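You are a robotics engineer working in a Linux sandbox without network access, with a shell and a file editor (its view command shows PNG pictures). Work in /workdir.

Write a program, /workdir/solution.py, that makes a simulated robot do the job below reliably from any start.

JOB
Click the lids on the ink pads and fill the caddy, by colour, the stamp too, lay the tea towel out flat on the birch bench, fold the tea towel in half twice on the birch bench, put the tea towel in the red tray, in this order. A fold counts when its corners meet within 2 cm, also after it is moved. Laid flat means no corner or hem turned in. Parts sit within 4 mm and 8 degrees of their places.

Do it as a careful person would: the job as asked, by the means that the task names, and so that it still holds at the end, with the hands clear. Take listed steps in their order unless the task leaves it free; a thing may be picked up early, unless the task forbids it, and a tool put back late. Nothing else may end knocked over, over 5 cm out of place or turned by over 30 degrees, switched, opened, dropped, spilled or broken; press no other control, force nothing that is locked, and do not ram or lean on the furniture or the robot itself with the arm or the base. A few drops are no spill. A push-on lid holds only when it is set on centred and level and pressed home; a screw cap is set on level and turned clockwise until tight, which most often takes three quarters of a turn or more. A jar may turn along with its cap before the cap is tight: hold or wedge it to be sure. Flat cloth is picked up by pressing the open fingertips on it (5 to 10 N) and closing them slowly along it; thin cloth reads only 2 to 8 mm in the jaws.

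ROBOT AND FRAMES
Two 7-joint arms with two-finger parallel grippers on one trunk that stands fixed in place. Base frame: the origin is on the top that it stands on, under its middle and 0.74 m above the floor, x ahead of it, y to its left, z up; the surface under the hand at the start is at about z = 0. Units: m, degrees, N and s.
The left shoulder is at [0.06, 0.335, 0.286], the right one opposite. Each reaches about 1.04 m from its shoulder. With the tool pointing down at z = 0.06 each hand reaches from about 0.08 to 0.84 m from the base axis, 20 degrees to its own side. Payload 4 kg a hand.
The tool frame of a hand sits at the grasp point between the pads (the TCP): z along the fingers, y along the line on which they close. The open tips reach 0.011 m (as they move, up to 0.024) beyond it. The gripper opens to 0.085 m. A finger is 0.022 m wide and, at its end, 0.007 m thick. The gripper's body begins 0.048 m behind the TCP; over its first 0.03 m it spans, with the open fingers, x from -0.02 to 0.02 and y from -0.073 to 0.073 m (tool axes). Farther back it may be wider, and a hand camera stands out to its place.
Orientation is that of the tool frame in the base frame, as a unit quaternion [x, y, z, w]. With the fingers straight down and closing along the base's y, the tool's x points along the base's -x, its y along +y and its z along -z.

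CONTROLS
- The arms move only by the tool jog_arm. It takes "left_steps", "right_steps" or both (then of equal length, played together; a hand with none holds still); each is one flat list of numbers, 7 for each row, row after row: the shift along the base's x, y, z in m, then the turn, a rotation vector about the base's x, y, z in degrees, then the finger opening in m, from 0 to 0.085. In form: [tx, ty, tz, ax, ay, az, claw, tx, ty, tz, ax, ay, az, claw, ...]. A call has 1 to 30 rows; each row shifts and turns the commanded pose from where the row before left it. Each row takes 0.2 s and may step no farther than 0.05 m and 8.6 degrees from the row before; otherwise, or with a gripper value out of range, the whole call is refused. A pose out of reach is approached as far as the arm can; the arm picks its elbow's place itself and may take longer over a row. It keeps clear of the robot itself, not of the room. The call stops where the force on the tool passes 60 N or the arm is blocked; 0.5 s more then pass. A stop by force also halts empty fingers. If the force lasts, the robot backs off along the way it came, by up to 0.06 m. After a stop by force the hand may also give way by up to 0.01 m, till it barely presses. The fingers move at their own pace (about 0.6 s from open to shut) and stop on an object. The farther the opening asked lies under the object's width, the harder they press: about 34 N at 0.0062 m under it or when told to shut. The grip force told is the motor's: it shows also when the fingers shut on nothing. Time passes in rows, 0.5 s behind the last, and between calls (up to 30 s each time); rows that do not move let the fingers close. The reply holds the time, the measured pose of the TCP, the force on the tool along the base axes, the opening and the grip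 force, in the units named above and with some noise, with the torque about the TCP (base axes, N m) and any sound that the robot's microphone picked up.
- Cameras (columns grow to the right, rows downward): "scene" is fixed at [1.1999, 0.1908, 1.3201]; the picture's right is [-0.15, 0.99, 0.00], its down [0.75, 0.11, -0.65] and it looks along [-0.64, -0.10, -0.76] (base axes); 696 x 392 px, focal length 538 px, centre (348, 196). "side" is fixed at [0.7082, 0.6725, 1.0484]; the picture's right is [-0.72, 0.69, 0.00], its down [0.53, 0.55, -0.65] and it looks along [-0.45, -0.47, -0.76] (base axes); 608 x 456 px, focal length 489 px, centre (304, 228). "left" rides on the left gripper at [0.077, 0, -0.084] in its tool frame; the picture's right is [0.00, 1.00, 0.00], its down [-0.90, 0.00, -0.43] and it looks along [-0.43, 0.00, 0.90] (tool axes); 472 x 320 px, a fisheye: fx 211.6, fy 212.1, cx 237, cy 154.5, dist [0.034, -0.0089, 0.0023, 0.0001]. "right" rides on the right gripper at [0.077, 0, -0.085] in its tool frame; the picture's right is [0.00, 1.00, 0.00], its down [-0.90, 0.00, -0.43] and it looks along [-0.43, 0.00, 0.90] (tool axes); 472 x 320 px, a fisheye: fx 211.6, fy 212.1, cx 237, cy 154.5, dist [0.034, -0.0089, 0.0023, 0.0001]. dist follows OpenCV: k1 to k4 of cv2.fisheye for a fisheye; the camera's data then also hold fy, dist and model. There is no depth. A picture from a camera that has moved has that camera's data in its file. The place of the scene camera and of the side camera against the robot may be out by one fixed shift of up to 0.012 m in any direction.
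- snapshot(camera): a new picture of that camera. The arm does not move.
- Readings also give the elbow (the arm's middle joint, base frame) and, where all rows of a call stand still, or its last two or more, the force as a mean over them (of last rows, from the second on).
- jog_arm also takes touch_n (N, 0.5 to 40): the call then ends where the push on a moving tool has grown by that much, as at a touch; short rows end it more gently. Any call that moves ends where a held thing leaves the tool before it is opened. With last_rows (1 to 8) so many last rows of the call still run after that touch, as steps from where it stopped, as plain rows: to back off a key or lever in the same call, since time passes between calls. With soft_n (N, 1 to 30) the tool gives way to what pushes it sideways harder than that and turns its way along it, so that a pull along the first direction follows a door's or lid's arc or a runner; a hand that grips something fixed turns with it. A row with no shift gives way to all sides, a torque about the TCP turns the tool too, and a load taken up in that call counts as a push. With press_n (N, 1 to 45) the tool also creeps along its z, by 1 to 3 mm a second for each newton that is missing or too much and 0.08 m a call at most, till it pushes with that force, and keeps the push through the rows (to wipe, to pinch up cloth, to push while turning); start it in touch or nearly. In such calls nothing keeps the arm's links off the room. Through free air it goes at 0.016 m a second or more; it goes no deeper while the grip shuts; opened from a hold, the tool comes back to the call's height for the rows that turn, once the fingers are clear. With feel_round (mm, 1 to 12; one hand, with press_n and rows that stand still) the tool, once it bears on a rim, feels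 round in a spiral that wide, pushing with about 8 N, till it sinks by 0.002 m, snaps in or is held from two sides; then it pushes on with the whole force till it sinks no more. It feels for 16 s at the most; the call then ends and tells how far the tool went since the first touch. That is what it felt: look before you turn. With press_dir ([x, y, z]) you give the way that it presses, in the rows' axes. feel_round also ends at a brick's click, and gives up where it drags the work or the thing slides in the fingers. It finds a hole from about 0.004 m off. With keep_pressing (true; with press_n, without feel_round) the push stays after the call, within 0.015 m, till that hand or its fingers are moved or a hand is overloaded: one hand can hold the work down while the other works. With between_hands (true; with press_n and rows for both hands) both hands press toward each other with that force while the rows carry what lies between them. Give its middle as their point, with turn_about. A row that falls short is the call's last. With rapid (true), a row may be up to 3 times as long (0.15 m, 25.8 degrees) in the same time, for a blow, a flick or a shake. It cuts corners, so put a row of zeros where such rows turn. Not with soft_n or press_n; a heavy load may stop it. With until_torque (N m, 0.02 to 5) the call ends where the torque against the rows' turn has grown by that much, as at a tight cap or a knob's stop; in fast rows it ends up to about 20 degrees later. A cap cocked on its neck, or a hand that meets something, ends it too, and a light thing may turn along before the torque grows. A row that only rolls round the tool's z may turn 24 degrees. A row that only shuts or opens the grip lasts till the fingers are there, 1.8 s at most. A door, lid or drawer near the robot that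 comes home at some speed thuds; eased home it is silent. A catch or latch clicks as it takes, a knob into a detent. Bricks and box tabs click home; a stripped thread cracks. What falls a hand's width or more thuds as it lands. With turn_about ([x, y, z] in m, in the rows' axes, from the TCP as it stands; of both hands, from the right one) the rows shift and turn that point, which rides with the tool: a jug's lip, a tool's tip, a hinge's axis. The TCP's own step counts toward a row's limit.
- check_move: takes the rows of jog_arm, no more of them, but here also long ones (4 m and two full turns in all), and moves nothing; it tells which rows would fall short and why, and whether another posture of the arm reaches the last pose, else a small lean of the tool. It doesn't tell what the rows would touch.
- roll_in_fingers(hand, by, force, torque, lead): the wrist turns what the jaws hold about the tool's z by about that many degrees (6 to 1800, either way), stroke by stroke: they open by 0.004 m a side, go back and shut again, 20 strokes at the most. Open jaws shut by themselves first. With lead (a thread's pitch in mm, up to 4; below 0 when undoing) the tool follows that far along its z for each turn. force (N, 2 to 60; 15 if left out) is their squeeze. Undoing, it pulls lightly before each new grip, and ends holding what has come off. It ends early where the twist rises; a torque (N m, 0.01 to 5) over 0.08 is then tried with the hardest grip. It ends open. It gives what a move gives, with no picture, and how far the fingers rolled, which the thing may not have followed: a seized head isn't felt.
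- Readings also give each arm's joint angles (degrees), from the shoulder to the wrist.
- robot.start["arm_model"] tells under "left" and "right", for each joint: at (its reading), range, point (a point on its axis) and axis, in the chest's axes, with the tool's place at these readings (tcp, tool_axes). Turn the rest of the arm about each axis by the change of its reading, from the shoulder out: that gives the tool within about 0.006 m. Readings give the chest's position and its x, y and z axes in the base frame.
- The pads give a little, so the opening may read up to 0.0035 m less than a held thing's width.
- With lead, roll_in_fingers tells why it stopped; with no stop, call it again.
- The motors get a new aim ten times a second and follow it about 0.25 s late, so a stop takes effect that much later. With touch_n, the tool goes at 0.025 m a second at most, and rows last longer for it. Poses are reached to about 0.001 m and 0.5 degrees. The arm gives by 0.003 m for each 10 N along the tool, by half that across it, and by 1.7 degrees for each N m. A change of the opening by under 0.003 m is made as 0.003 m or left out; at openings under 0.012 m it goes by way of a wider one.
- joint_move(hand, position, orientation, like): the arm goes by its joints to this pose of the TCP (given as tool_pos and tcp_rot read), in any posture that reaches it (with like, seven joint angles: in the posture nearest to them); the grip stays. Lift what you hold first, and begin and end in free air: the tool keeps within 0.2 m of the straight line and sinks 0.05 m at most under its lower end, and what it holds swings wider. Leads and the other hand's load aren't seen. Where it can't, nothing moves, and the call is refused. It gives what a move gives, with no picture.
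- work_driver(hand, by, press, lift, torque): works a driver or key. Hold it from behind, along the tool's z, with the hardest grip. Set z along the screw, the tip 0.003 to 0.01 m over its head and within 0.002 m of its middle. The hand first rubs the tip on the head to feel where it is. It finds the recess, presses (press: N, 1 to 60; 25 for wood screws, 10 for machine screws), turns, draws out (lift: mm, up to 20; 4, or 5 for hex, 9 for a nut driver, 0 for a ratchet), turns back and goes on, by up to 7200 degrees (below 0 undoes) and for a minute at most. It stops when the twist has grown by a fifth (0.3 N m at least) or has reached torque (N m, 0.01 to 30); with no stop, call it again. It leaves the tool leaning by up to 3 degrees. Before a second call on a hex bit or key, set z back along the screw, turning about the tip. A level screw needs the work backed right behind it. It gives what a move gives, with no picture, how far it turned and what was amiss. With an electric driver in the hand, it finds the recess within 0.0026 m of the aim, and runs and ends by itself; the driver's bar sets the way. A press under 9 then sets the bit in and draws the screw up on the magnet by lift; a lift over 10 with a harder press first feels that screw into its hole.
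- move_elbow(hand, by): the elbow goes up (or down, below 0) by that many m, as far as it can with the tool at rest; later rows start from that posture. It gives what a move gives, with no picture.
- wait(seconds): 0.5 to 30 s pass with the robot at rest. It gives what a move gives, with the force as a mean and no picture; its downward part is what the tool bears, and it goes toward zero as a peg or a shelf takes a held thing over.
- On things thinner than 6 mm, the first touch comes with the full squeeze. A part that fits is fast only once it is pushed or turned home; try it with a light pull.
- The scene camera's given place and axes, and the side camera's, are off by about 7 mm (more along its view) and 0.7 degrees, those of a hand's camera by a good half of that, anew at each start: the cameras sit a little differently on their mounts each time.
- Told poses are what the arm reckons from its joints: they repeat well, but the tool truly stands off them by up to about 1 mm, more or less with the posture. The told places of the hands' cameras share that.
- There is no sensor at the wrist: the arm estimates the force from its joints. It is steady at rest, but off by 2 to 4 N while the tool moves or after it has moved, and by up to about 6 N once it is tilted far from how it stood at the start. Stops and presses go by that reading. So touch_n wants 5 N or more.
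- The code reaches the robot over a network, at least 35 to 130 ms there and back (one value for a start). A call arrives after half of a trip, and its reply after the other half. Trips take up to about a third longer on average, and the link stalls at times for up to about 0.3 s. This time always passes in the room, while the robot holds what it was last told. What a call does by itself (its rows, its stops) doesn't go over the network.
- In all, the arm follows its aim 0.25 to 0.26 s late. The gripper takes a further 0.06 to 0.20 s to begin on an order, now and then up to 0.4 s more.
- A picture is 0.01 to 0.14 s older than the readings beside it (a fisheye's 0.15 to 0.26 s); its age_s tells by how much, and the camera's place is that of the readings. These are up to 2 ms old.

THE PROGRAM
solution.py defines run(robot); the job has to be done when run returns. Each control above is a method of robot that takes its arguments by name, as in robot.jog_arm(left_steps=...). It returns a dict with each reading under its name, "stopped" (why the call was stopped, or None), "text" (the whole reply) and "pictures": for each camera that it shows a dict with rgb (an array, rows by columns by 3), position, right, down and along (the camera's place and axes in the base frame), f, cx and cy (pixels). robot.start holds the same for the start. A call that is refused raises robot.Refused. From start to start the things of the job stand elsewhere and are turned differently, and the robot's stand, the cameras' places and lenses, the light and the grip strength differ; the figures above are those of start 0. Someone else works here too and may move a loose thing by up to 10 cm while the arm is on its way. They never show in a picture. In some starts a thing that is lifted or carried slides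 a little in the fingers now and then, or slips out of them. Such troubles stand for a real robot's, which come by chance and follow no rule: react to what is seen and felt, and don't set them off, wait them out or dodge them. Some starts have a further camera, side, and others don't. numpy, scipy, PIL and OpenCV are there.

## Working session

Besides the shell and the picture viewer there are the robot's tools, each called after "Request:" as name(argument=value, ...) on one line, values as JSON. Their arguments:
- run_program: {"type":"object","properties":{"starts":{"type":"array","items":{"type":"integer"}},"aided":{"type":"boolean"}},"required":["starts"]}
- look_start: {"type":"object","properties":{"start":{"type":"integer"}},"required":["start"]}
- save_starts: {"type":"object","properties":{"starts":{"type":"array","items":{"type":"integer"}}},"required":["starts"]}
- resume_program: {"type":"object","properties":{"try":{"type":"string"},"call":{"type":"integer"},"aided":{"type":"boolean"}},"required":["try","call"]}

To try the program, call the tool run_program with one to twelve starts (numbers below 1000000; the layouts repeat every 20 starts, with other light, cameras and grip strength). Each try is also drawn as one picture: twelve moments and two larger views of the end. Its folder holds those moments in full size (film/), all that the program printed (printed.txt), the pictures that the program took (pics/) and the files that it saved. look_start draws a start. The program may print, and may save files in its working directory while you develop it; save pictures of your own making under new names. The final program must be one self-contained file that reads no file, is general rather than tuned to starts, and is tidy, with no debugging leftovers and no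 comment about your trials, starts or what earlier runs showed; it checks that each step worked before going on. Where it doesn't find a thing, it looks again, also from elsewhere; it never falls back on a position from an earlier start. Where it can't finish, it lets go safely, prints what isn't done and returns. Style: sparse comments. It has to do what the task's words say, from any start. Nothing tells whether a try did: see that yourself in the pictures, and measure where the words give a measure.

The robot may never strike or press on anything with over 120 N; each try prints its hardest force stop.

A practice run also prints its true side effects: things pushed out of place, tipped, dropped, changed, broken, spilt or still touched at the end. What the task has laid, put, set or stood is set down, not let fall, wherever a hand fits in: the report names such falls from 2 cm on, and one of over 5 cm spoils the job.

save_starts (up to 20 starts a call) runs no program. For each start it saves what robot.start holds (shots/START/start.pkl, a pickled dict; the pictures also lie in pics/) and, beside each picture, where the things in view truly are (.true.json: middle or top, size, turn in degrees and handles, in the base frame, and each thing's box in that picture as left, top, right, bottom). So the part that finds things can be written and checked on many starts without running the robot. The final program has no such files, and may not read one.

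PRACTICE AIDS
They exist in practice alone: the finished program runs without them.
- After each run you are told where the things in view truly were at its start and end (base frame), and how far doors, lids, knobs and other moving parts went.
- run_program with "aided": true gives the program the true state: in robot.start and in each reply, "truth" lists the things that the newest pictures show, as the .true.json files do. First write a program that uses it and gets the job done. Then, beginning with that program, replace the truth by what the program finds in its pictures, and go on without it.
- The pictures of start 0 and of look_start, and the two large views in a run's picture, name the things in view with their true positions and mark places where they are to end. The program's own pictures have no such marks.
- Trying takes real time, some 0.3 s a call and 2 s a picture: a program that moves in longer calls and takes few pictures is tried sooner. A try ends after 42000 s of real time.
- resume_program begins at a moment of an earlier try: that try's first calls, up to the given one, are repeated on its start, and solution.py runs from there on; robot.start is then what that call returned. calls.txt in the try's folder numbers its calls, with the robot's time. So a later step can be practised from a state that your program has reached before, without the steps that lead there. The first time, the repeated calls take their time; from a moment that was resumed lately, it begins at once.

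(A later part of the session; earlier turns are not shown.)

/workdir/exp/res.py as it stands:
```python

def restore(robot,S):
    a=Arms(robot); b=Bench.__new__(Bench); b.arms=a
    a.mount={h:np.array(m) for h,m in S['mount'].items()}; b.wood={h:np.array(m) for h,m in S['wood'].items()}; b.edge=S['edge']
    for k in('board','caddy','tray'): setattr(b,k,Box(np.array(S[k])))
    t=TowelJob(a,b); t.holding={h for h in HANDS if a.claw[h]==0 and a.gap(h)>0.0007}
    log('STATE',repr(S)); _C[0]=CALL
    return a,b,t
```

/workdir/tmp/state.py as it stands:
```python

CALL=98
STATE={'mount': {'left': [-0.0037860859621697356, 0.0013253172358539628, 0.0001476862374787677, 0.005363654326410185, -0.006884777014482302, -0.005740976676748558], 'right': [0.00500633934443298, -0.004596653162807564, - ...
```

View /workdir/tmp/a.png

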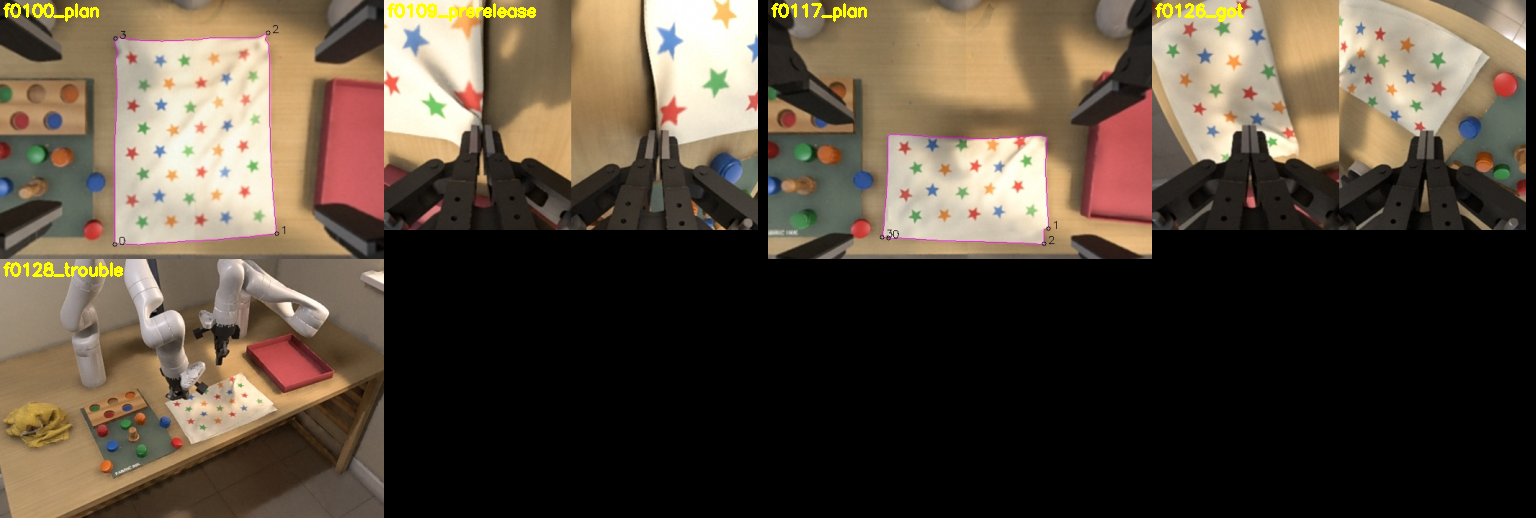

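```bash
cd /workdir && ls -la . src exp dev && wc -l src/*.py && cat b.sh bt.sh br.sh && cat src/a_core.py
```

```text
.:
total 132
drwxr-xr-x 11 agent agent  4096 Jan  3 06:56 .
drwxr-xr-x 22 root  root   4096 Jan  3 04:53 ..
drwxr-xr-x  2 agent agent  4096 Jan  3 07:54 __pycache__
-rwxr-xr-x  1 agent agent    83 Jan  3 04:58 b.sh
-rwxr-xr-x  1 agent agent   182 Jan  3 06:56 br.sh
-rwxr-xr-x  1 agent agent    95 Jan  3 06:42 bt.sh
drwxr-xr-x  2 agent agent  4096 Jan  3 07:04 dev
drwxr-xr-x  2 agent agent  4096 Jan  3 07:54 exp
drwxr-xr-x  2 agent agent  4096 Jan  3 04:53 pics
drwxr-xr-x 25 agent agent  4096 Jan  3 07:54 runs
drwxr-xr-x 22 agent agent  4096 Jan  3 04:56 shots
-rw-r--r--  1 agent agent 70809 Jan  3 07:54 solution.py
drwxr-xr-x  2 agent agent  4096 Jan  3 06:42 src
drwxr-xr-x  3 agent agent  4096 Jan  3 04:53 start0
drwxr-xr-x  2 agent agent  4096 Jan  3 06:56 tmp

dev:
total 40
drwxr-xr-x  2 agent agent 4096 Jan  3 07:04 .
drwxr-xr-x 11 agent agent 4096 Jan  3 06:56 ..
-rwxr-xr-x  1 agent agent  180 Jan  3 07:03 l.sh
-rwxr-xr-x  1 agent agent  232 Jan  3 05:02 last.sh
-rw-r--r--  1 agent agent 1743 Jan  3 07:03 lib.py
-rw-r--r--  1 agent agent 1200 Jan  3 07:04 masks.py
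-rw-r--r--  1 agent agent  749 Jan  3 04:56 mont.py
-rw-r--r--  1 agent agent 1168 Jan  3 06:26 surv.py
-rw-r--r--  1 agent agent 1176 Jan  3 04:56 tab.py
-rwxr-xr-x  1 agent agent  253 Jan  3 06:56 tl.sh

exp:
total 104
drwxr-xr-x  2 agent agent  4096 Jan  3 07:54 .
drwxr-xr-x 11 agent agent  4096 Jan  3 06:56 ..
-rw-r--r--  1 agent agent   883 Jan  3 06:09 c1.py
-rw-r--r--  1 agent agent  2109 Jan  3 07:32 dbg.py
-rw-r--r--  1 agent agent  1927 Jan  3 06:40 dbg_ink.py
-rw-r--r--  1 agent agent  2592 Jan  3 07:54 dbg_towel.py
-rw-r--r--  1 agent agent  1731 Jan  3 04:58 e1.py
-rw-r--r--  1 agent agent   829 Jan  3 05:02 e2.py
-rw-r--r--  1 agent agent  3441 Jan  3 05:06 e3.py
-rw-r--r--  1 agent agent  1698 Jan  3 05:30 e4.py
-rw-r--r--  1 agent agent   520 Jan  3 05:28 e5.py
-rw-r--r--  1 agent agent   349 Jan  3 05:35 e6.py
-rw-r--r--  1 agent agent  2082 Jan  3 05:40 e7.py
-rw-r--r--  1 agent agent  1160 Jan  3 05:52 e8.py
-rw-r--r--  1 agent agent   899 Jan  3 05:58 e9.py
-rw-r--r--  1 agent agent 12126 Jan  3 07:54 f_towel_Q.py
-rw-r--r--  1 agent agent  1081 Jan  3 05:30 lib3.py
-rw-r--r--  1 agent agent  4374 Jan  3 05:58 lib4.py
-rw-r--r--  1 agent agent   382 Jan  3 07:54 r_fold.py
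-rw-r--r--  1 agent agent    82 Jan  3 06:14 r_ink.py
-rw-r--r--  1 agent agent   354 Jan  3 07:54 r_t1.py
-rw-r--r--  1 agent agent   415 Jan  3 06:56 res.py
-rw-r--r--  1 agent agent   569 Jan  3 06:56 x.py

src:
total 84
drwxr-xr-x  2 agent agent  4096 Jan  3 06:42 .
drwxr-xr-x 11 agent agent  4096 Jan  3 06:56 ..
-rw-r--r--  1 agent agent 12533 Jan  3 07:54 a_core.py
-rw-r--r--  1 agent agent 11591 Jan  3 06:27 b_sight.py
-rw-r--r--  1 agent agent  4437 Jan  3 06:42 c_bench.py
-rw-r--r--  1 agent agent 16342 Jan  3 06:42 d_ink.py
-rw-r--r--  1 agent agent  4593 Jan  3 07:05 e_cloth.py
-rw-r--r--  1 agent agent 12905 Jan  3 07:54 f_towel.py
  295 src/a_core.py
  255 src/b_sight.py
  103 src/c_bench.py
  312 src/d_ink.py
   88 src/e_cloth.py
  247 src/f_towel.py
 1300 total
#!/bin/bash
cd /workdir; cat "$@" > solution.py; python3 -m py_compile solution.py
#!/bin/bash
cd /workdir; ./b.sh src/[a-f]_*.py exp/dbg.py exp/dbg_ink.py exp/dbg_towel.py "$@"
#!/bin/bash
# br.sh RUN CALL script
cd /workdir; (echo; echo "CALL=$2"; grep -m1 ^STATE runs/$1/log.txt | sed 's/^STATE /STATE=/') > tmp/state.py; ./bt.sh exp/res.py tmp/state.py $3
"""Caps the ink pads, fills the caddy, then spreads, folds and trays the tea towel."""
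import itertools

import cv2
import numpy as np
from scipy import ndimage, optimize
from scipy.spatial.transform import Rotation as Rot

HANDS = ("left", "right")
SIDE = {"left": 1.0, "right": -1.0}
OTHER = {"left": "right", "right": "left"}
OPEN = 0.085
UP = np.array([0.0, 0.0, 1.0])
SHOULDER = {h: np.array([0.06, 0.335 * SIDE[h], 0.286]) for h in HANDS}
WRIST = 0.31                # from the wrist's centre to the TCP
ARM_SPAN = (0.262, 0.712)   # from the shoulder to the wrist's centre
TIP = 0.0235                # from the TCP to the shut fingertips
LENS = np.array([0.077, 0.0, -0.085])


class Trouble(Exception):
    """A step did not work."""


# ---------------------------------------------------------------- geometry

def norm(v):
    return float(np.linalg.norm(v))


def unit(v):
    return np.asarray(v, float) / max(norm(v), 1e-9)


def at(xy, z):
    return np.array([xy[0], xy[1], z], float)


def heading(deg):
    return np.array([np.cos(np.radians(deg)), np.sin(np.radians(deg))])


def bearing(v):
    return float(np.degrees(np.arctan2(v[1], v[0])))


def wrap(deg, period=360.0):
    return (deg + period / 2) % period - period / 2


def down(yaw=0.0, lean=0.0):
    """Fingers down; a positive lean swings the tips toward the camera's side."""
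    return Rot.from_euler("ZY", [yaw, 180.0 + lean], degrees=True)


def turned(rotvec):
    return Rot.from_rotvec(rotvec, degrees=True)


def finger_reach(gap):
    return float(np.interp(gap, [0.02, 0.037, 0.055, 0.065, 0.085], [TIP, 0.0225, 0.0194, 0.0172, 0.0106]))


def arm_vector(hand, position, rotation):
    return position - rotation.apply(UP * WRIST) - SHOULDER[hand]


def yaw_and_tilt(rotation):
    back = -rotation.apply(UP)
    tilt = unit(np.cross(UP, back)) * np.degrees(np.arccos(np.clip(back[2], -1, 1)))
    return bearing(-(turned(-tilt) * rotation).apply([1, 0, 0])), tilt


def wrist_roll(hand, position, rotation):
    """How far the last joint is from the middle of its range."""
    return wrap(yaw_and_tilt(rotation)[0] - bearing(arm_vector(hand, position, rotation)) - SIDE[hand] * 167)


def reachable(hand, position, rotation):
    span = norm(arm_vector(hand, position, rotation))
    return ARM_SPAN[0] < span < ARM_SPAN[1] and abs(wrist_roll(hand, position, rotation)) < 160


def eased(hand, position, rotation):
    """The pose, tilted about the fingertips as far as the arm needs to reach it."""
    tip = position + rotation.apply(UP * TIP)
    for _ in range(60):
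        arm = arm_vector(hand, position, rotation)
        if ARM_SPAN[0] < norm(arm) < ARM_SPAN[1]:
            break
        rotation = turned(unit(np.cross(rotation.apply(UP), arm)) * np.sign(norm(arm) - 0.5)) * rotation
        position = tip - rotation.apply(UP * TIP)
    return position, rotation


def tip_pose(xy, height, rotation):
    return at(xy, height) - rotation.apply(UP * TIP), rotation


def lens_pose(xy, height, rotation):
    return at(xy, height) - rotation.apply(LENS), rotation


class View:
    """A picture with its camera model."""

    def __init__(self, pic, mount=np.zeros(6)):
        self.rgb = np.asarray(pic["rgb"], np.float32)
        self.told = np.array([pic[k] for k in ("position", "right", "down", "along")], float)
        self.f = np.array([pic["f"], pic.get("fy", pic["f"])], float)
        self.c = np.array([pic["cx"], pic["cy"]], float) - 0.5
        self.fisheye = pic.get("model") == "fisheye"
        self.dist = np.array(pic["dist"], float)[:4] if self.fisheye else np.zeros(4)
        self.clear = np.ones(self.rgb.shape[:2], bool)
        self.remount(mount)

    def remount(self, mount):
        self.pos = self.told[0] + mount[:3] @ self.told[1:]
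        self.axes = Rot.from_rotvec(mount[3:]).as_matrix() @ self.told[1:]

    def _bend(self, t):
        k, s = self.dist, t * t
        return t * (1 + s * (k[0] + s * (k[1] + s * (k[2] + s * k[3]))))

    def project(self, points):
        q = (np.asarray(points, float) - self.pos) @ self.axes.T
        if not self.fisheye:
            return q[..., :2] / np.maximum(q[..., 2:], 1e-3) * self.f + self.c
        r = np.maximum(np.hypot(q[..., 0], q[..., 1]), 1e-9)
        scale = self._bend(np.arctan2(r, q[..., 2])) / r
        return q[..., :2] * scale[..., None] * self.f + self.c

    def rays(self, pixels):
        m = (np.asarray(pixels, float) - self.c) / self.f
        r = np.maximum(np.linalg.norm(m, axis=-1, keepdims=True), 1e-9)
        t = r if self.fisheye else np.arctan(r)
        for _ in range(6 if self.fisheye else 0):
            t = t * r / self._bend(t)
        return np.concatenate([m / r * np.sin(t), np.cos(t)], -1) @ self.axes

    def on_plane(self, pixels, z):
        d = self.rays(pixels)
        return self.pos + d * (z - self.pos[2]) / np.minimum(d[..., 2:], -1e-3)

    def hide_robot(self, hand, readings):
        """Mask the rim of the lens, this hand's fingers, the trunk and the arms."""
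        rays = self.rays(np.dstack(np.indices(self.clear.shape)[::-1]))
        hidden = (rays @ self.axes[2] < 0.48).astype(np.uint8)
        balls = [(UP * z, 0.06) for z in np.arange(0.0, 0.5, 0.05)]
        for h in HANDS:
            tcp, rot = np.array(readings[h + "_tool_pos"]), Rot.from_quat(readings[h + "_tcp_rot"])
            gap = readings[h + "_finger_gap"]
            y, z = gap / 2, finger_reach(gap)
            frames = [(0.011, y, y + 0.008, z), (0.012, y, y + 0.016, z - 0.034),
                      (0.016, y - 0.002, y + 0.031, z - 0.042), (0.021, 0.005, 0.075, -0.075), (0.021, 0.005, 0.075, -0.11)]
            blocks = [[(i * x, s * w, d) for x, *ys, d in pair for w in ys for i in (-1, 1)]
                      for pair in zip(frames, frames[1:]) for s in (-1, 1)]
            blocks.append(list(itertools.product((-0.036, 0.036), (-0.04, 0.04), (-0.066, -0.11))))
            for block in blocks:
                corners = tcp + rot.apply(block)
                if h == hand or np.all((corners - self.pos) @ self.axes[2] > 0):
                    cv2.fillConvexPoly(hidden, cv2.convexHull(np.int32(self.project(corners) + 0.5)), 1)
            balls += [(at(SHOULDER[h], z), 0.08) for z in np.arange(0.0, 0.35, 0.05)]
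            if h != hand:
                wrist, elbow = tcp - rot.apply(UP * WRIST), np.array(readings[h + "_elbow"])
                balls += [(tcp - rot.apply(UP * d), 0.03 + 0.2 * d) for d in np.linspace(0.09, WRIST, 7)]
                balls += [(tcp + rot.apply(LENS - UP * 0.015), 0.04)]
                balls += [(p, 0.085) for p in np.linspace(wrist, elbow, 8)]
        for centre, radius in balls:
            distance = max(norm(centre - self.pos), radius * 1.05)
            hidden[rays @ unit(centre - self.pos) > np.sqrt(1 - (radius / distance) ** 2)] = 1
        self.clear = cv2.dilate(hidden, np.ones((7, 7))) == 0


# ---------------------------------------------------------------- the robot

class Arms:
    """Absolute moves and pictures on top of the robot's relative rows."""

    def __init__(self, robot):
        self.robot = robot
        self.now = dict(robot.start)
        self.aim = {h: (self.pos(h), self.rot(h)) for h in HANDS}
        self.snaps = 0
        self.mount = {h: np.zeros(6) for h in HANDS}
        self.claw = {h: 0.0 if self.now[h + "_grasp_force"] > 5 else min(OPEN, self.gap(h)) for h in HANDS}

    def pos(self, hand):
        return np.array(self.now[hand + "_tool_pos"], float)

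    def rot(self, hand):
        return Rot.from_quat(self.now[hand + "_tcp_rot"])

    def gap(self, hand):
        return float(self.now[hand + "_finger_gap"])

    def force(self, hand):
        return np.array(self.now[hand + "_ft_force"], float)

    def call(self, name, **args):
        reply = getattr(self.robot, name)(**args)
        self.now.update(reply)
        self.snaps += sum("heard" in line and "snap" in line for line in reply["text"].splitlines())
        return reply

    def look(self, hand):
        view = View(self.call("snapshot", camera=hand)["pictures"][hand], self.mount[hand])
        view.hide_robot(hand, self.now)
        return view

    def wait(self, seconds):
        return self.call("wait", seconds=seconds)

    def rows(self, rows, **options):
        count = len(next(iter(rows.values())))
        for i in range(0, count, 30):
            steps = {h + "_steps": [float(x) for x in np.ravel(r[i:i + 30])] for h, r in rows.items()}
            reply = self.call("jog_arm", **steps, **options)
            for h, r in rows.items():
                self._track(h, r[i:i + 30], bool(reply["stopped"]) or "press_n" in options)
            if reply["stopped"]:
                break
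        return reply

    def _track(self, hand, rows, lost):
        """Follow the commanded pose, which the next rows start from."""
        p, r = self.aim[hand]
        for row in rows:
            p, r = p + row[:3], Rot.from_rotvec(row[3:6], degrees=True) * r
        miss, turn = self.pos(hand) - p, (self.rot(hand) * r.inv()).as_rotvec()
        resting = norm(rows[-1][:3]) < 0.006 and norm(rows[-1][3:6]) < 1.5
        trust = float(lost or norm(self.force(hand)) < 7 and (resting or norm(miss) > 0.005))
        self.aim[hand] = (p + trust * miss, Rot.from_rotvec(trust * turn) * r)

    def follow(self, paths, speed=0.22, spin=40.0, settle=0, **options):
        """paths: hand -> list of (position, rotation or None); the hands pass them together."""
        rows = {h: [] for h in paths}
        last = {h: self.aim[h] for h in paths}
        for poses in zip(*paths.values()):
            legs = {}
            for h, (p, r) in zip(paths, poses):
                r = last[h][1] if r is None else r
                legs[h] = np.r_[p - last[h][0], (r * last[h][1].inv()).as_rotvec(degrees=True)]
                last[h] = (np.asarray(p, float), r)
            seconds = max(max(norm(d[:3]) / speed, norm(d[3:]) / spin) for d in legs.values())
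            n = max(1, int(np.ceil(seconds / 0.2)))
            for h, d in legs.items():
                rows[h] += [np.r_[d / n, self.claw[h]]] * n
        return self.rows({h: r + [np.r_[np.zeros(6), self.claw[h]]] * settle for h, r in rows.items()}, **options)

    def go(self, paths, **options):
        """Like follow, but within the arms' reach and turning the way round that the wrists allow."""
        fine = {}
        for h, poses in paths.items():
            fine[h], (p0, r0) = [], self.aim[h]
            roll = -SIDE[h] * self.now[h + "_joint angles"][6]
            roll += wrap(wrist_roll(h, p0, r0) - roll)
            for p1, r1 in poses:
                p1, r1 = eased(h, np.asarray(p1, float), r0 if r1 is None else r1)
                (yaw0, tilt0), (yaw1, tilt1) = yaw_and_tilt(r0), yaw_and_tilt(r1)
                swing = wrist_roll(h, p1, r1) - roll
                swing += wrap(yaw1 - yaw0 - swing)
                fine[h] += [eased(h, p0 + (p1 - p0) * s, turned(tilt0 + (tilt1 - tilt0) * s) * down(yaw0 + swing * s))
                            for s in (1 / 3, 2 / 3, 1.0)]
                p0, r0, roll = p1, r1, wrist_roll(h, p1, r1)
        reply = self.follow(fine, **options)
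        for h in paths:
            self.raise_elbow(h)
        return reply

    def raise_elbow(self, hand):
        """Turns of the wrist swing the elbow aside, toward the other arm too; put it back on top."""
        arm = unit(arm_vector(hand, self.pos(hand), self.rot(hand)))
        inward, elbow = SIDE[hand] * unit(np.cross(arm, UP)), self.now[hand + "_elbow"] - SHOULDER[hand]
        aside, above = elbow @ inward, elbow @ unit(UP - arm * arm[2])
        if aside > 0.07 or aside < -0.2:
            try:
                self.call("move_elbow", hand=hand, by=float(np.clip(np.hypot(aside, above) - above, 0.02, 0.3)))
            except self.robot.Refused:
                pass

    def move(self, hand, position, rotation=None, **options):
        return self.follow({hand: [(np.asarray(position, float), rotation)]}, **options)

    def shift(self, hand, delta, **options):
        return self.move(hand, self.aim[hand][0] + delta, **options)

    def grip(self, hands, opening, steps=1, hold=0, **options):
        rows = {}
        for h in [hands] if isinstance(hands, str) else hands:
            ramp = np.linspace(min(OPEN, max(self.gap(h), 0.0)), opening, steps + 1)[1:]
            rows[h] = [np.r_[np.zeros(6), g] for g in list(ramp) + [opening] * hold]
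            self.claw[h] = opening
        return self.rows(rows, **options)
```

```bash
cd /workdir && cat src/e_cloth.py src/f_towel.py
```

```text
# ---------------------------------------------------------------- seeing the towel

TOWEL = np.array([0.43, 0.335])


def across(v):
    return np.array([-v[1], v[0]])


def cloth_in(plan, wood, bare):
    """Light tints the wood gradually, while the cloth begins with a sharp step to a cooler colour."""
    a, b = np.moveaxis(chroma(plan.rgb) - wood, -1, 0)
    warmth = cv2.medianBlur(np.float32(b + a / 2), 3)
    stars = opened((np.abs(a + 0.04) > 0.26) & bare, 2)
    plain = bare & ~grown(stars, 4)
    high, low = cv2.dilate(np.where(plain, warmth, -1), disc(5)), cv2.erode(np.where(plain, warmth, 1), disc(5))
    step, share = plain & (high - low > 0.11), (warmth - low) / np.maximum(high - low, 0.01)
    cool = opened(step & (share < 0.45) & (low < -0.08) | plain & (warmth < -0.19), 1) | stars
    warm = step & (share > 0.65) & (warmth > -0.13) | ~grown(cool, 30)
    relief = np.uint8(np.where(bare, np.clip(100 + 300 * warmth, 0, 170), 255))
    labels = cv2.watershed(np.dstack([relief] * 3), np.int32(np.select([~bare, cool, warm], [3, 1, 2])))
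    return (labels == 1) | (labels < 0) & (share < 0.5) & bare


class Cloth:
    """The towel as it shows against the bare bench; views: hand -> View."""

    def __init__(self, bench, views, z=0.003):
        masks, ranges = [], []
        for hand, view in views.items():
            plan = Plan(view, (bench.edge - 0.25, 0.0), (0.27, 0.4), z, 0.0015)
            bare = np.uint8(plan.clear & (plan.xy[..., 0] < bench.edge))
            for corners, top in bench.obstacles():
                hull = np.r_[corners, view.pos[:2] + (corners - view.pos[:2]) * (view.pos[2] - z) / (view.pos[2] - top)]
                cv2.fillConvexPoly(bare, cv2.convexHull(np.int32((hull - plan.origin)[:, ::-1] / plan.step)), 0)
            masks.append(cloth_in(plan, bench.wood[hand], bare > 0))
            ranges.append(np.linalg.norm(plan.xy - view.pos[:2], axis=-1) + (bare == 0))
        hidden = (np.min(ranges, axis=0) >= 1) & (plan.xy[..., 0] < bench.edge)
        mask = opened(closed(np.choose(np.argmin(ranges, axis=0), masks), 2), 1)
        self.line = plan.largest(mask, 0.002)
        if self.line is None:
            raise Trouble("the tea towel is not in sight")
        cells = np.int32(np.round((self.line - plan.origin) / plan.step))
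        self.mask = cv2.fillPoly(np.zeros(mask.shape, np.uint8), [cells[:, ::-1]], 1) > 0
        self.hem = self.line[~grown(hidden, 2)[tuple(cells.T)]]
        self.points, self.cell = plan.xy[self.mask], plan.step ** 2
        self.area = len(self.points) * self.cell
        self.box = Box(self.line)

    def near(self, xy, radius):
        return self.points[np.linalg.norm(self.points - xy, axis=1) < radius]

    def tip(self, outward):
        """The point farthest that way."""
        reach = self.line @ outward
        tip = self.line[reach > reach.max() - 0.003].mean(0)
        return tip + outward * (reach.max() - tip @ outward)

    def shows(self, xy):
        """Is this a true end of the cloth, rather than the end of the view?"""
        return bool(np.any(np.linalg.norm(self.hem - xy, axis=1) < 0.004))

    def corner(self, quadrant):
        """Where the hems beside that corner would meet, and how much cloth is missing there."""
        axes = self.box.axes * np.array(quadrant)[:, None]
        outward = unit(axes.sum(0))
        own = (self.hem - self.tip(outward)) @ axes.T
        lines = []
        for k in (0, 1):
            side = own[(own[:, k] > -0.11) & (own[:, k] < -0.02) & (own[:, 1 - k] > np.maximum(own[:, k], -0.04))]
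            if len(side) < 12:
                raise Trouble("a corner of the tea towel is hidden")
            dx, dy, x, y = cv2.fitLine(np.float32(side * 1000), cv2.DIST_HUBER, 1.5, 0.01, 0.01).ravel()
            lines.append((-dy, dx, (dx * y - dy * x) / 1000))
        lines = np.array(lines)
        meeting = np.linalg.lstsq(lines[:, :2], lines[:, 2], rcond=None)[0] @ axes
        return self.tip(outward) + meeting, float(meeting @ outward)

    def straddle(self, tip, depth, inward=None):
        """A pinch across a tip with both fingers on the bench: its spot, the way into the cloth, its opening."""
        near = self.near(tip, 0.06) - tip
        inward = unit(near.mean(0)) if inward is None else inward
        along, aside = near @ inward, near @ across(inward)
        band = aside[along < along.min() + depth + 0.011]
        spot = tip + inward * (along.min() + depth) + across(inward) * (band.min() + band.max()) / 2
        return spot, inward, float(np.clip(np.ptp(band) + 0.012, 0.045, OPEN))


# ---------------------------------------------------------------- handling the towel

class TowelJob:
    def __init__(self, arms, bench):
        if bench.edge is None or bench.tray is None:
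            raise Trouble("the bench's edge or the red tray is not in sight")
        self.arms, self.bench = arms, bench
        self.holding = set()

    def spot(self, back, aside=0.0):
        """So far from the bench's front edge and from the middle of the bare lane."""
        low, high = self.bench.lane()
        spare = max((high - low - TOWEL[1]) / 2 - 0.03, 0.0)
        return np.array([self.bench.edge - back, np.clip(0.0, (low + high) / 2 - spare, (low + high) / 2 + spare) + aside])

    # Looking

    def see(self, stations, z=0.003):
        self.arms.go({h: [pose] for h, pose in stations.items()}, settle=1)
        return Cloth(self.bench, {h: self.arms.look(h) for h in stations}, z)

    def overview(self, centre, height=0.38, z=0.003):
        for hand in HANDS:
            self.arms.claw[hand] = OPEN
        return self.see({h: lens_pose(centre + [0, SIDE[h] * 0.1], height, down(SIDE[h] * 90, 12)) for h in HANDS}, z)

    def aside(self, hand):
        return tip_pose(self.spot(0.15, SIDE[hand] * 0.3), 0.22, down(SIDE[hand] * 45))

    # Handling

    def carry(self, paths, **options):
        """Move, and notice if the cloth has left a hand."""
        reply = self.arms.go(paths, **options)
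        lost = {h for h in self.holding if self.arms.gap(h) < 0.0007}
        self.holding -= lost
        if lost:
            raise Trouble("the tea towel is not in the fingers")
        if reply["stopped"] and "touch_n" not in options:
            raise Trouble("a move with the tea towel was stopped")

    def sweep(self, stops, span, yaw, lean=0.0, turn=0.0, **options):
        """Both hands abreast, mirroring each other, through stops of place, height and pitch."""
        frame = turned(UP * turn)
        self.carry({h: [tip_pose(xy + heading(turn + 90) * SIDE[h] * span / 2, z, frame * turned([0, pitch, 0]) * down(SIDE[h] * yaw, lean))
                        for xy, z, pitch in stops] for h in HANDS}, **options)

    def pinch(self, grips, slack=0.0):
        """grips: hand -> spot, rotation, opening; two hands close in by slack as their pinches take up cloth."""
        arms = self.arms
        for hand, (_, _, opening) in grips.items():
            arms.claw[hand] = opening
        for height, speed in ((0.07, 0.22), (0.006, 0.08)):
            paths = {h: [tip_pose(spot, height + 0.011 * norm(r.apply(UP)[:2]), r)] for h, (spot, r, _) in grips.items()}
            self.carry(paths, speed=speed)
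        middle, rows = np.mean([grip[0] for grip in grips.values()], axis=0), {}
        for hand, (spot, _, opening) in grips.items():
            step = at(unit(middle - spot), 0.0) * slack / 10
            rows[hand] = [np.r_[np.zeros(6), opening]] * 5 + [np.r_[step, np.zeros(4)]] * (5 if slack else 0) + [np.zeros(7)] * 2
            arms.claw[hand] = 0.0
        arms.rows(rows, press_n=7)
        if any(arms.now[h + "_grasp_force"] < 15 for h in grips):
            arms.wait(0.5)
        self.holding |= set(grips)
        self.carry({h: [(arms.aim[h][0] + UP * 0.03, None)] for h in grips})

    def pinch_tip(self, hand, cloth, tip, depth):
        spot, inward, opening = cloth.straddle(tip, depth)
        rotation = down(bearing(-inward))
        if abs(wrist_roll(hand, at(spot, TIP), rotation)) > 155:
            rotation = down(bearing(inward))
        self.pinch({hand: (spot, rotation, opening)})

    def release(self, hands, opening=0.04, away=(0.0, 0.0)):
        self.arms.grip(hands, opening)
        self.holding -= set(hands)
        self.arms.follow({h: [(self.arms.aim[h][0] + at(away, z), None) for z in (0.02, 0.07)] for h in hands}, speed=0.12)

    def tips(self, hand):
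        return self.arms.pos(hand) + self.arms.rot(hand).apply(UP * TIP)

    def span(self):
        return norm(self.tips("left") - self.tips("right"))

    def stretch(self, most):
        """Draw the hands apart till the cloth between them is taut."""
        step = unit(self.tips("left") - self.tips("right")) * (most - self.span()) / 2
        self.carry({h: [(self.arms.aim[h][0] + SIDE[h] * step, None)] for h in HANDS}, touch_n=5, speed=0.025)
        return self.span()

    def put_down(self):
        hands = sorted(self.holding)
        if hands:
            self.arms.go({h: [tip_pose(self.spot(0.22, SIDE[h] * 0.09 * (len(hands) - 1)), 0.05, down(SIDE[h] * 20))
                              if h in hands else self.aside(h)] for h in HANDS}, speed=0.15)
            self.release(hands)

    # Spreading

    def take_heap(self):
        cloth = self.overview(self.spot(0.23, 0.02))

        def merit(tip):
            room = min(-Box(corners).depth(tip) for corners, top in self.bench.obstacles() if top > 0.01)
            room = min(room, self.bench.edge + 0.02 - tip[0], tip[0] - 0.08, 0.04)
            return 3 * room + 0.1 * norm(tip - cloth.points.mean(0)) - np.sqrt(len(cloth.near(tip, 0.07)) * cloth.cell)

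        tip = max((cloth.tip(heading(angle)) for angle in range(0, 360, 20)), key=merit)
        hand = "left" if tip[1] < -0.03 else "right"
        self.arms.go({OTHER[hand]: [self.aside(OTHER[hand])]})
        self.pinch_tip(hand, cloth, tip, 0.022)
        return hand

    def take_lowest(self, holder):
        """Let the towel hang, trail its lowest tip on the bench and pinch that with the other hand."""
        taker, side = OTHER[holder], SIDE[holder]
        path = [tip_pose(self.spot(back, side * y), z, down(side * 150)) for back, y, z in (
            (0.2, 0.0, 0.4), (0.05, -0.07, 0.54), (0.27, 0.03, 0.33), (0.415, 0.1, 0.16))]
        self.arms.claw[taker] = OPEN
        self.carry({holder: path[:2], taker: [self.aside(taker)] * 2})
        self.carry({holder: path[2:]}, speed=0.2)
        tip = self.spot(0.12, -side * 0.04)
        for height in (0.3, 0.26, 0.26):
            above = tip
            cloth = self.see({taker: lens_pose(above, height, down(-side * 25, 18))})
            tip = cloth.tip(heading(-side * 25))
            if cloth.shows(tip) and norm(tip - above) < 0.09:
                break
        self.pinch_tip(taker, cloth, tip, 0.019)

    def take_diagonal(self):
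        """Hand over hand, till the hands hold opposite corners; tells the hand with the newer grip."""
        for turn in range(8):
            try:
                holder = next(iter(self.holding), None) or self.take_heap()
                taker = OTHER[holder]
                self.take_lowest(holder)
                span = min(self.span(), 0.4)
                self.sweep([(self.spot(0.2), 0.22, 0)], span, 90, turn=SIDE[holder] * 35)
                self.sweep([(self.spot(0.15, 0.03), 0.3, 0)], span, 90)
                if self.stretch(0.525) > 0.495 - 0.005 * turn:
                    return taker
                self.carry({h: [tip_pose(self.spot(back, SIDE[h] * y), z, down(SIDE[h] * 120))]
                            for h, back, y, z in ((taker, 0.17, 0.04, 0.36), (holder, 0.25, 0.16, 0.2))})
                self.release([holder], 0.06, [0, SIDE[holder] * 0.04])
            except Trouble as trouble:
                print(f"Trying again: {trouble}.")
                if len(self.holding) > 1:
                    self.put_down()
        raise Trouble("two opposite corners of the tea towel were not found")

    def take_short_hem(self, kept):
        """Lay the two hanging corners out; the one nearer to the kept hand ends that hand's short hem."""
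        free = OTHER[kept]
        self.sweep([(self.spot(back), z, 0) for back, z in ((0.35, 0.27), (0.15, 0.07), (0.07, 0.055))], self.span() - 0.012, 90)
        self.carry({free: [tip_pose(self.spot(0.07, SIDE[free] * 0.2), 0.05, down(SIDE[free] * 90))]})
        self.release([free], 0.06)
        self.arms.claw[free] = OPEN
        cloth = self.see({free: lens_pose(self.spot(0.27, SIDE[kept] * 0.04), 0.27, down(SIDE[free] * 170, 15))})
        tip = cloth.tip(heading(180 - SIDE[kept] * 22))
        if abs(norm(tip - self.tips(kept)[:2]) - TOWEL[1] + 0.035) > 0.05:
            raise Trouble("the tea towel's next corner does not show")
        self.pinch_tip(free, cloth, tip, 0.016)

    def lay_out(self):
        """Held by a short hem: let it hang and draw it in over the bench's edge."""
        self.sweep([(self.spot(0.17), 0.22, 0), (self.spot(0.13), 0.44, 0)], 0.24, 135)
        span = self.stretch(TOWEL[1] + 0.005)
        if not -0.085 < span - TOWEL[1] < 0.0:
            raise Trouble("the hands do not hold a short hem")
        self.sweep([(self.spot(back), z, pitch) for back, z, pitch in (
            (-0.045, 0.43, -20), (-0.045, 0.31, -10), (0.255, 0.06, 0), (0.425, 0.016, 15))], span - 0.006, 135)
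        self.release(HANDS)

    def spread(self):
        self.take_short_hem(self.take_diagonal())
        self.lay_out()
        return self.overview(self.spot(0.235))

    # Folding

    def fold_once(self, cloth):
        """Lift it by the middles of the long hems, so that the halves hang together, and draw it in over the edge."""
        corners = np.array([cloth.corner(q)[0] for q in QUADRANTS])
        ends = {"left": corners[[0, 3]].mean(0), "right": corners[[1, 2]].mean(0)}
        grips = {}
        for hand, end in ends.items():
            inward = unit(ends[OTHER[hand]] - end)
            hem = cloth.line[np.argmin(np.linalg.norm(cloth.line - end, axis=1))]
            grips[hand] = end + inward * ((hem - end) @ inward + 0.014), down(bearing(-inward)), 0.045
        self.pinch(grips)
        span, (low, high) = self.span(), self.bench.lane()
        y = min(low + TOWEL[1] / 2 + 0.045, high - TOWEL[1] / 2)
        self.carry({h: [(self.arms.aim[h][0] + UP * 0.17, None)] for h in HANDS}, speed=0.18)
        self.sweep([(np.array([self.bench.edge - back, y]), z, pitch) for back, z, pitch in (
            (-0.045, 0.23, 0), (-0.045, 0.12, 0), (0.12, 0.06, -5), (0.225, 0.012, -15))], span, 90, speed=0.16)
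        self.release(HANDS, 0.025, [-0.035, 0])
        return self.overview(np.array([self.bench.edge - 0.14, y]), 0.3, 0.005)

    def take_corners(self, cloth, quadrants, depth, leans):
        grips = {}
        for hand, quadrant, lean in zip(HANDS, quadrants, leans):
            outward = unit(np.array(quadrant) @ cloth.box.axes)
            spot, _, opening = cloth.straddle(cloth.tip(outward), depth, -outward)
            grips[hand] = spot, down(bearing(-outward), lean), opening
        self.pinch(grips, slack=depth)

    def fold_again(self, cloth):
        """Turn the right end over onto the left one."""
        self.take_corners(cloth, [(-1, -1), (1, -1)], 0.015, (-5, -self.lean0))
        return self.turn_over()

    lean0, lean1, swing, endz, short = 30, 25, 90, 0.016, 0.0
    def turn_over(self):
        start = (self.tips("left") + self.tips("right"))[:2] / 2
        along, span = unit((self.tips("right") - self.tips("left"))[:2]), self.span()

        def poses(middle, z, share):
            frame = turned(UP * bearing(along)) * turned([-self.lean1 * share, 0, 0])
            return {"left": tip_pose(middle - along * span / 2, z, frame * down(45 - min(self.swing, 65) * share, -5 * (1 - share))),
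                    "right": tip_pose(middle + along * span / 2, z, frame * down(135 + self.swing * share, -self.lean0 * (1 - share)))}

        def carry(stops, **options):
            self.carry({h: [poses(*stop)[h] for stop in stops] for h in HANDS}, **options)

        carry([(start + across(along) * s, z, share) for s, z, share in (
            (-0.03, 0.07, 0.0), (0.04, 0.12, 0.3), (0.12, 0.135, 0.6), (0.19, 0.105, 0.8))], speed=0.15)
        lower = Cloth(self.bench, {h: self.arms.look(h) for h in HANDS}, 0.005)
        near, far = (lower.tip(unit(across(along) + k * along)) for k in (-1, 1))
        along = unit(far - near)
        goal = far - along * (span / 2 + 0.016) - across(along) * (0.016 + self.short)
        carry([(goal - across(along) * 0.02, 0.05, 1.0), (goal, self.endz, 1.0)], speed=0.1)
        self.release(HANDS, 0.04, across(along) * 0.03)
        return self.overview(goal - across(along) * 0.07, 0.3, 0.006)

    def put_in_tray(self, cloth):
        depth, tray = 0.018, self.bench.tray
        self.take_corners(cloth, QUADRANTS[:2], depth, (-15, -15))
        span, length = self.span(), TOWEL[0] / 2
        start = (self.tips("left") + self.tips("right"))[:2] / 2
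        self.sweep([(start - [0.05, 0], 0.14, 0), (start - [0.11, 0], length + 0.06, 0)], span, 225, -15, speed=0.15)
        self.sweep([(tray.centre + tray.axes[0] * x, z, 0) for x, z in (
            (-0.11, length + 0.06), (-0.115, length + 0.005), (-0.05, 0.8 * length), (0.05, 0.4 * length), (length / 2 - 0.7 * depth, 0.014))],
            span, 225, -15, bearing(tray.axes[0]), speed=0.15)
        self.release(HANDS, 0.03)
```

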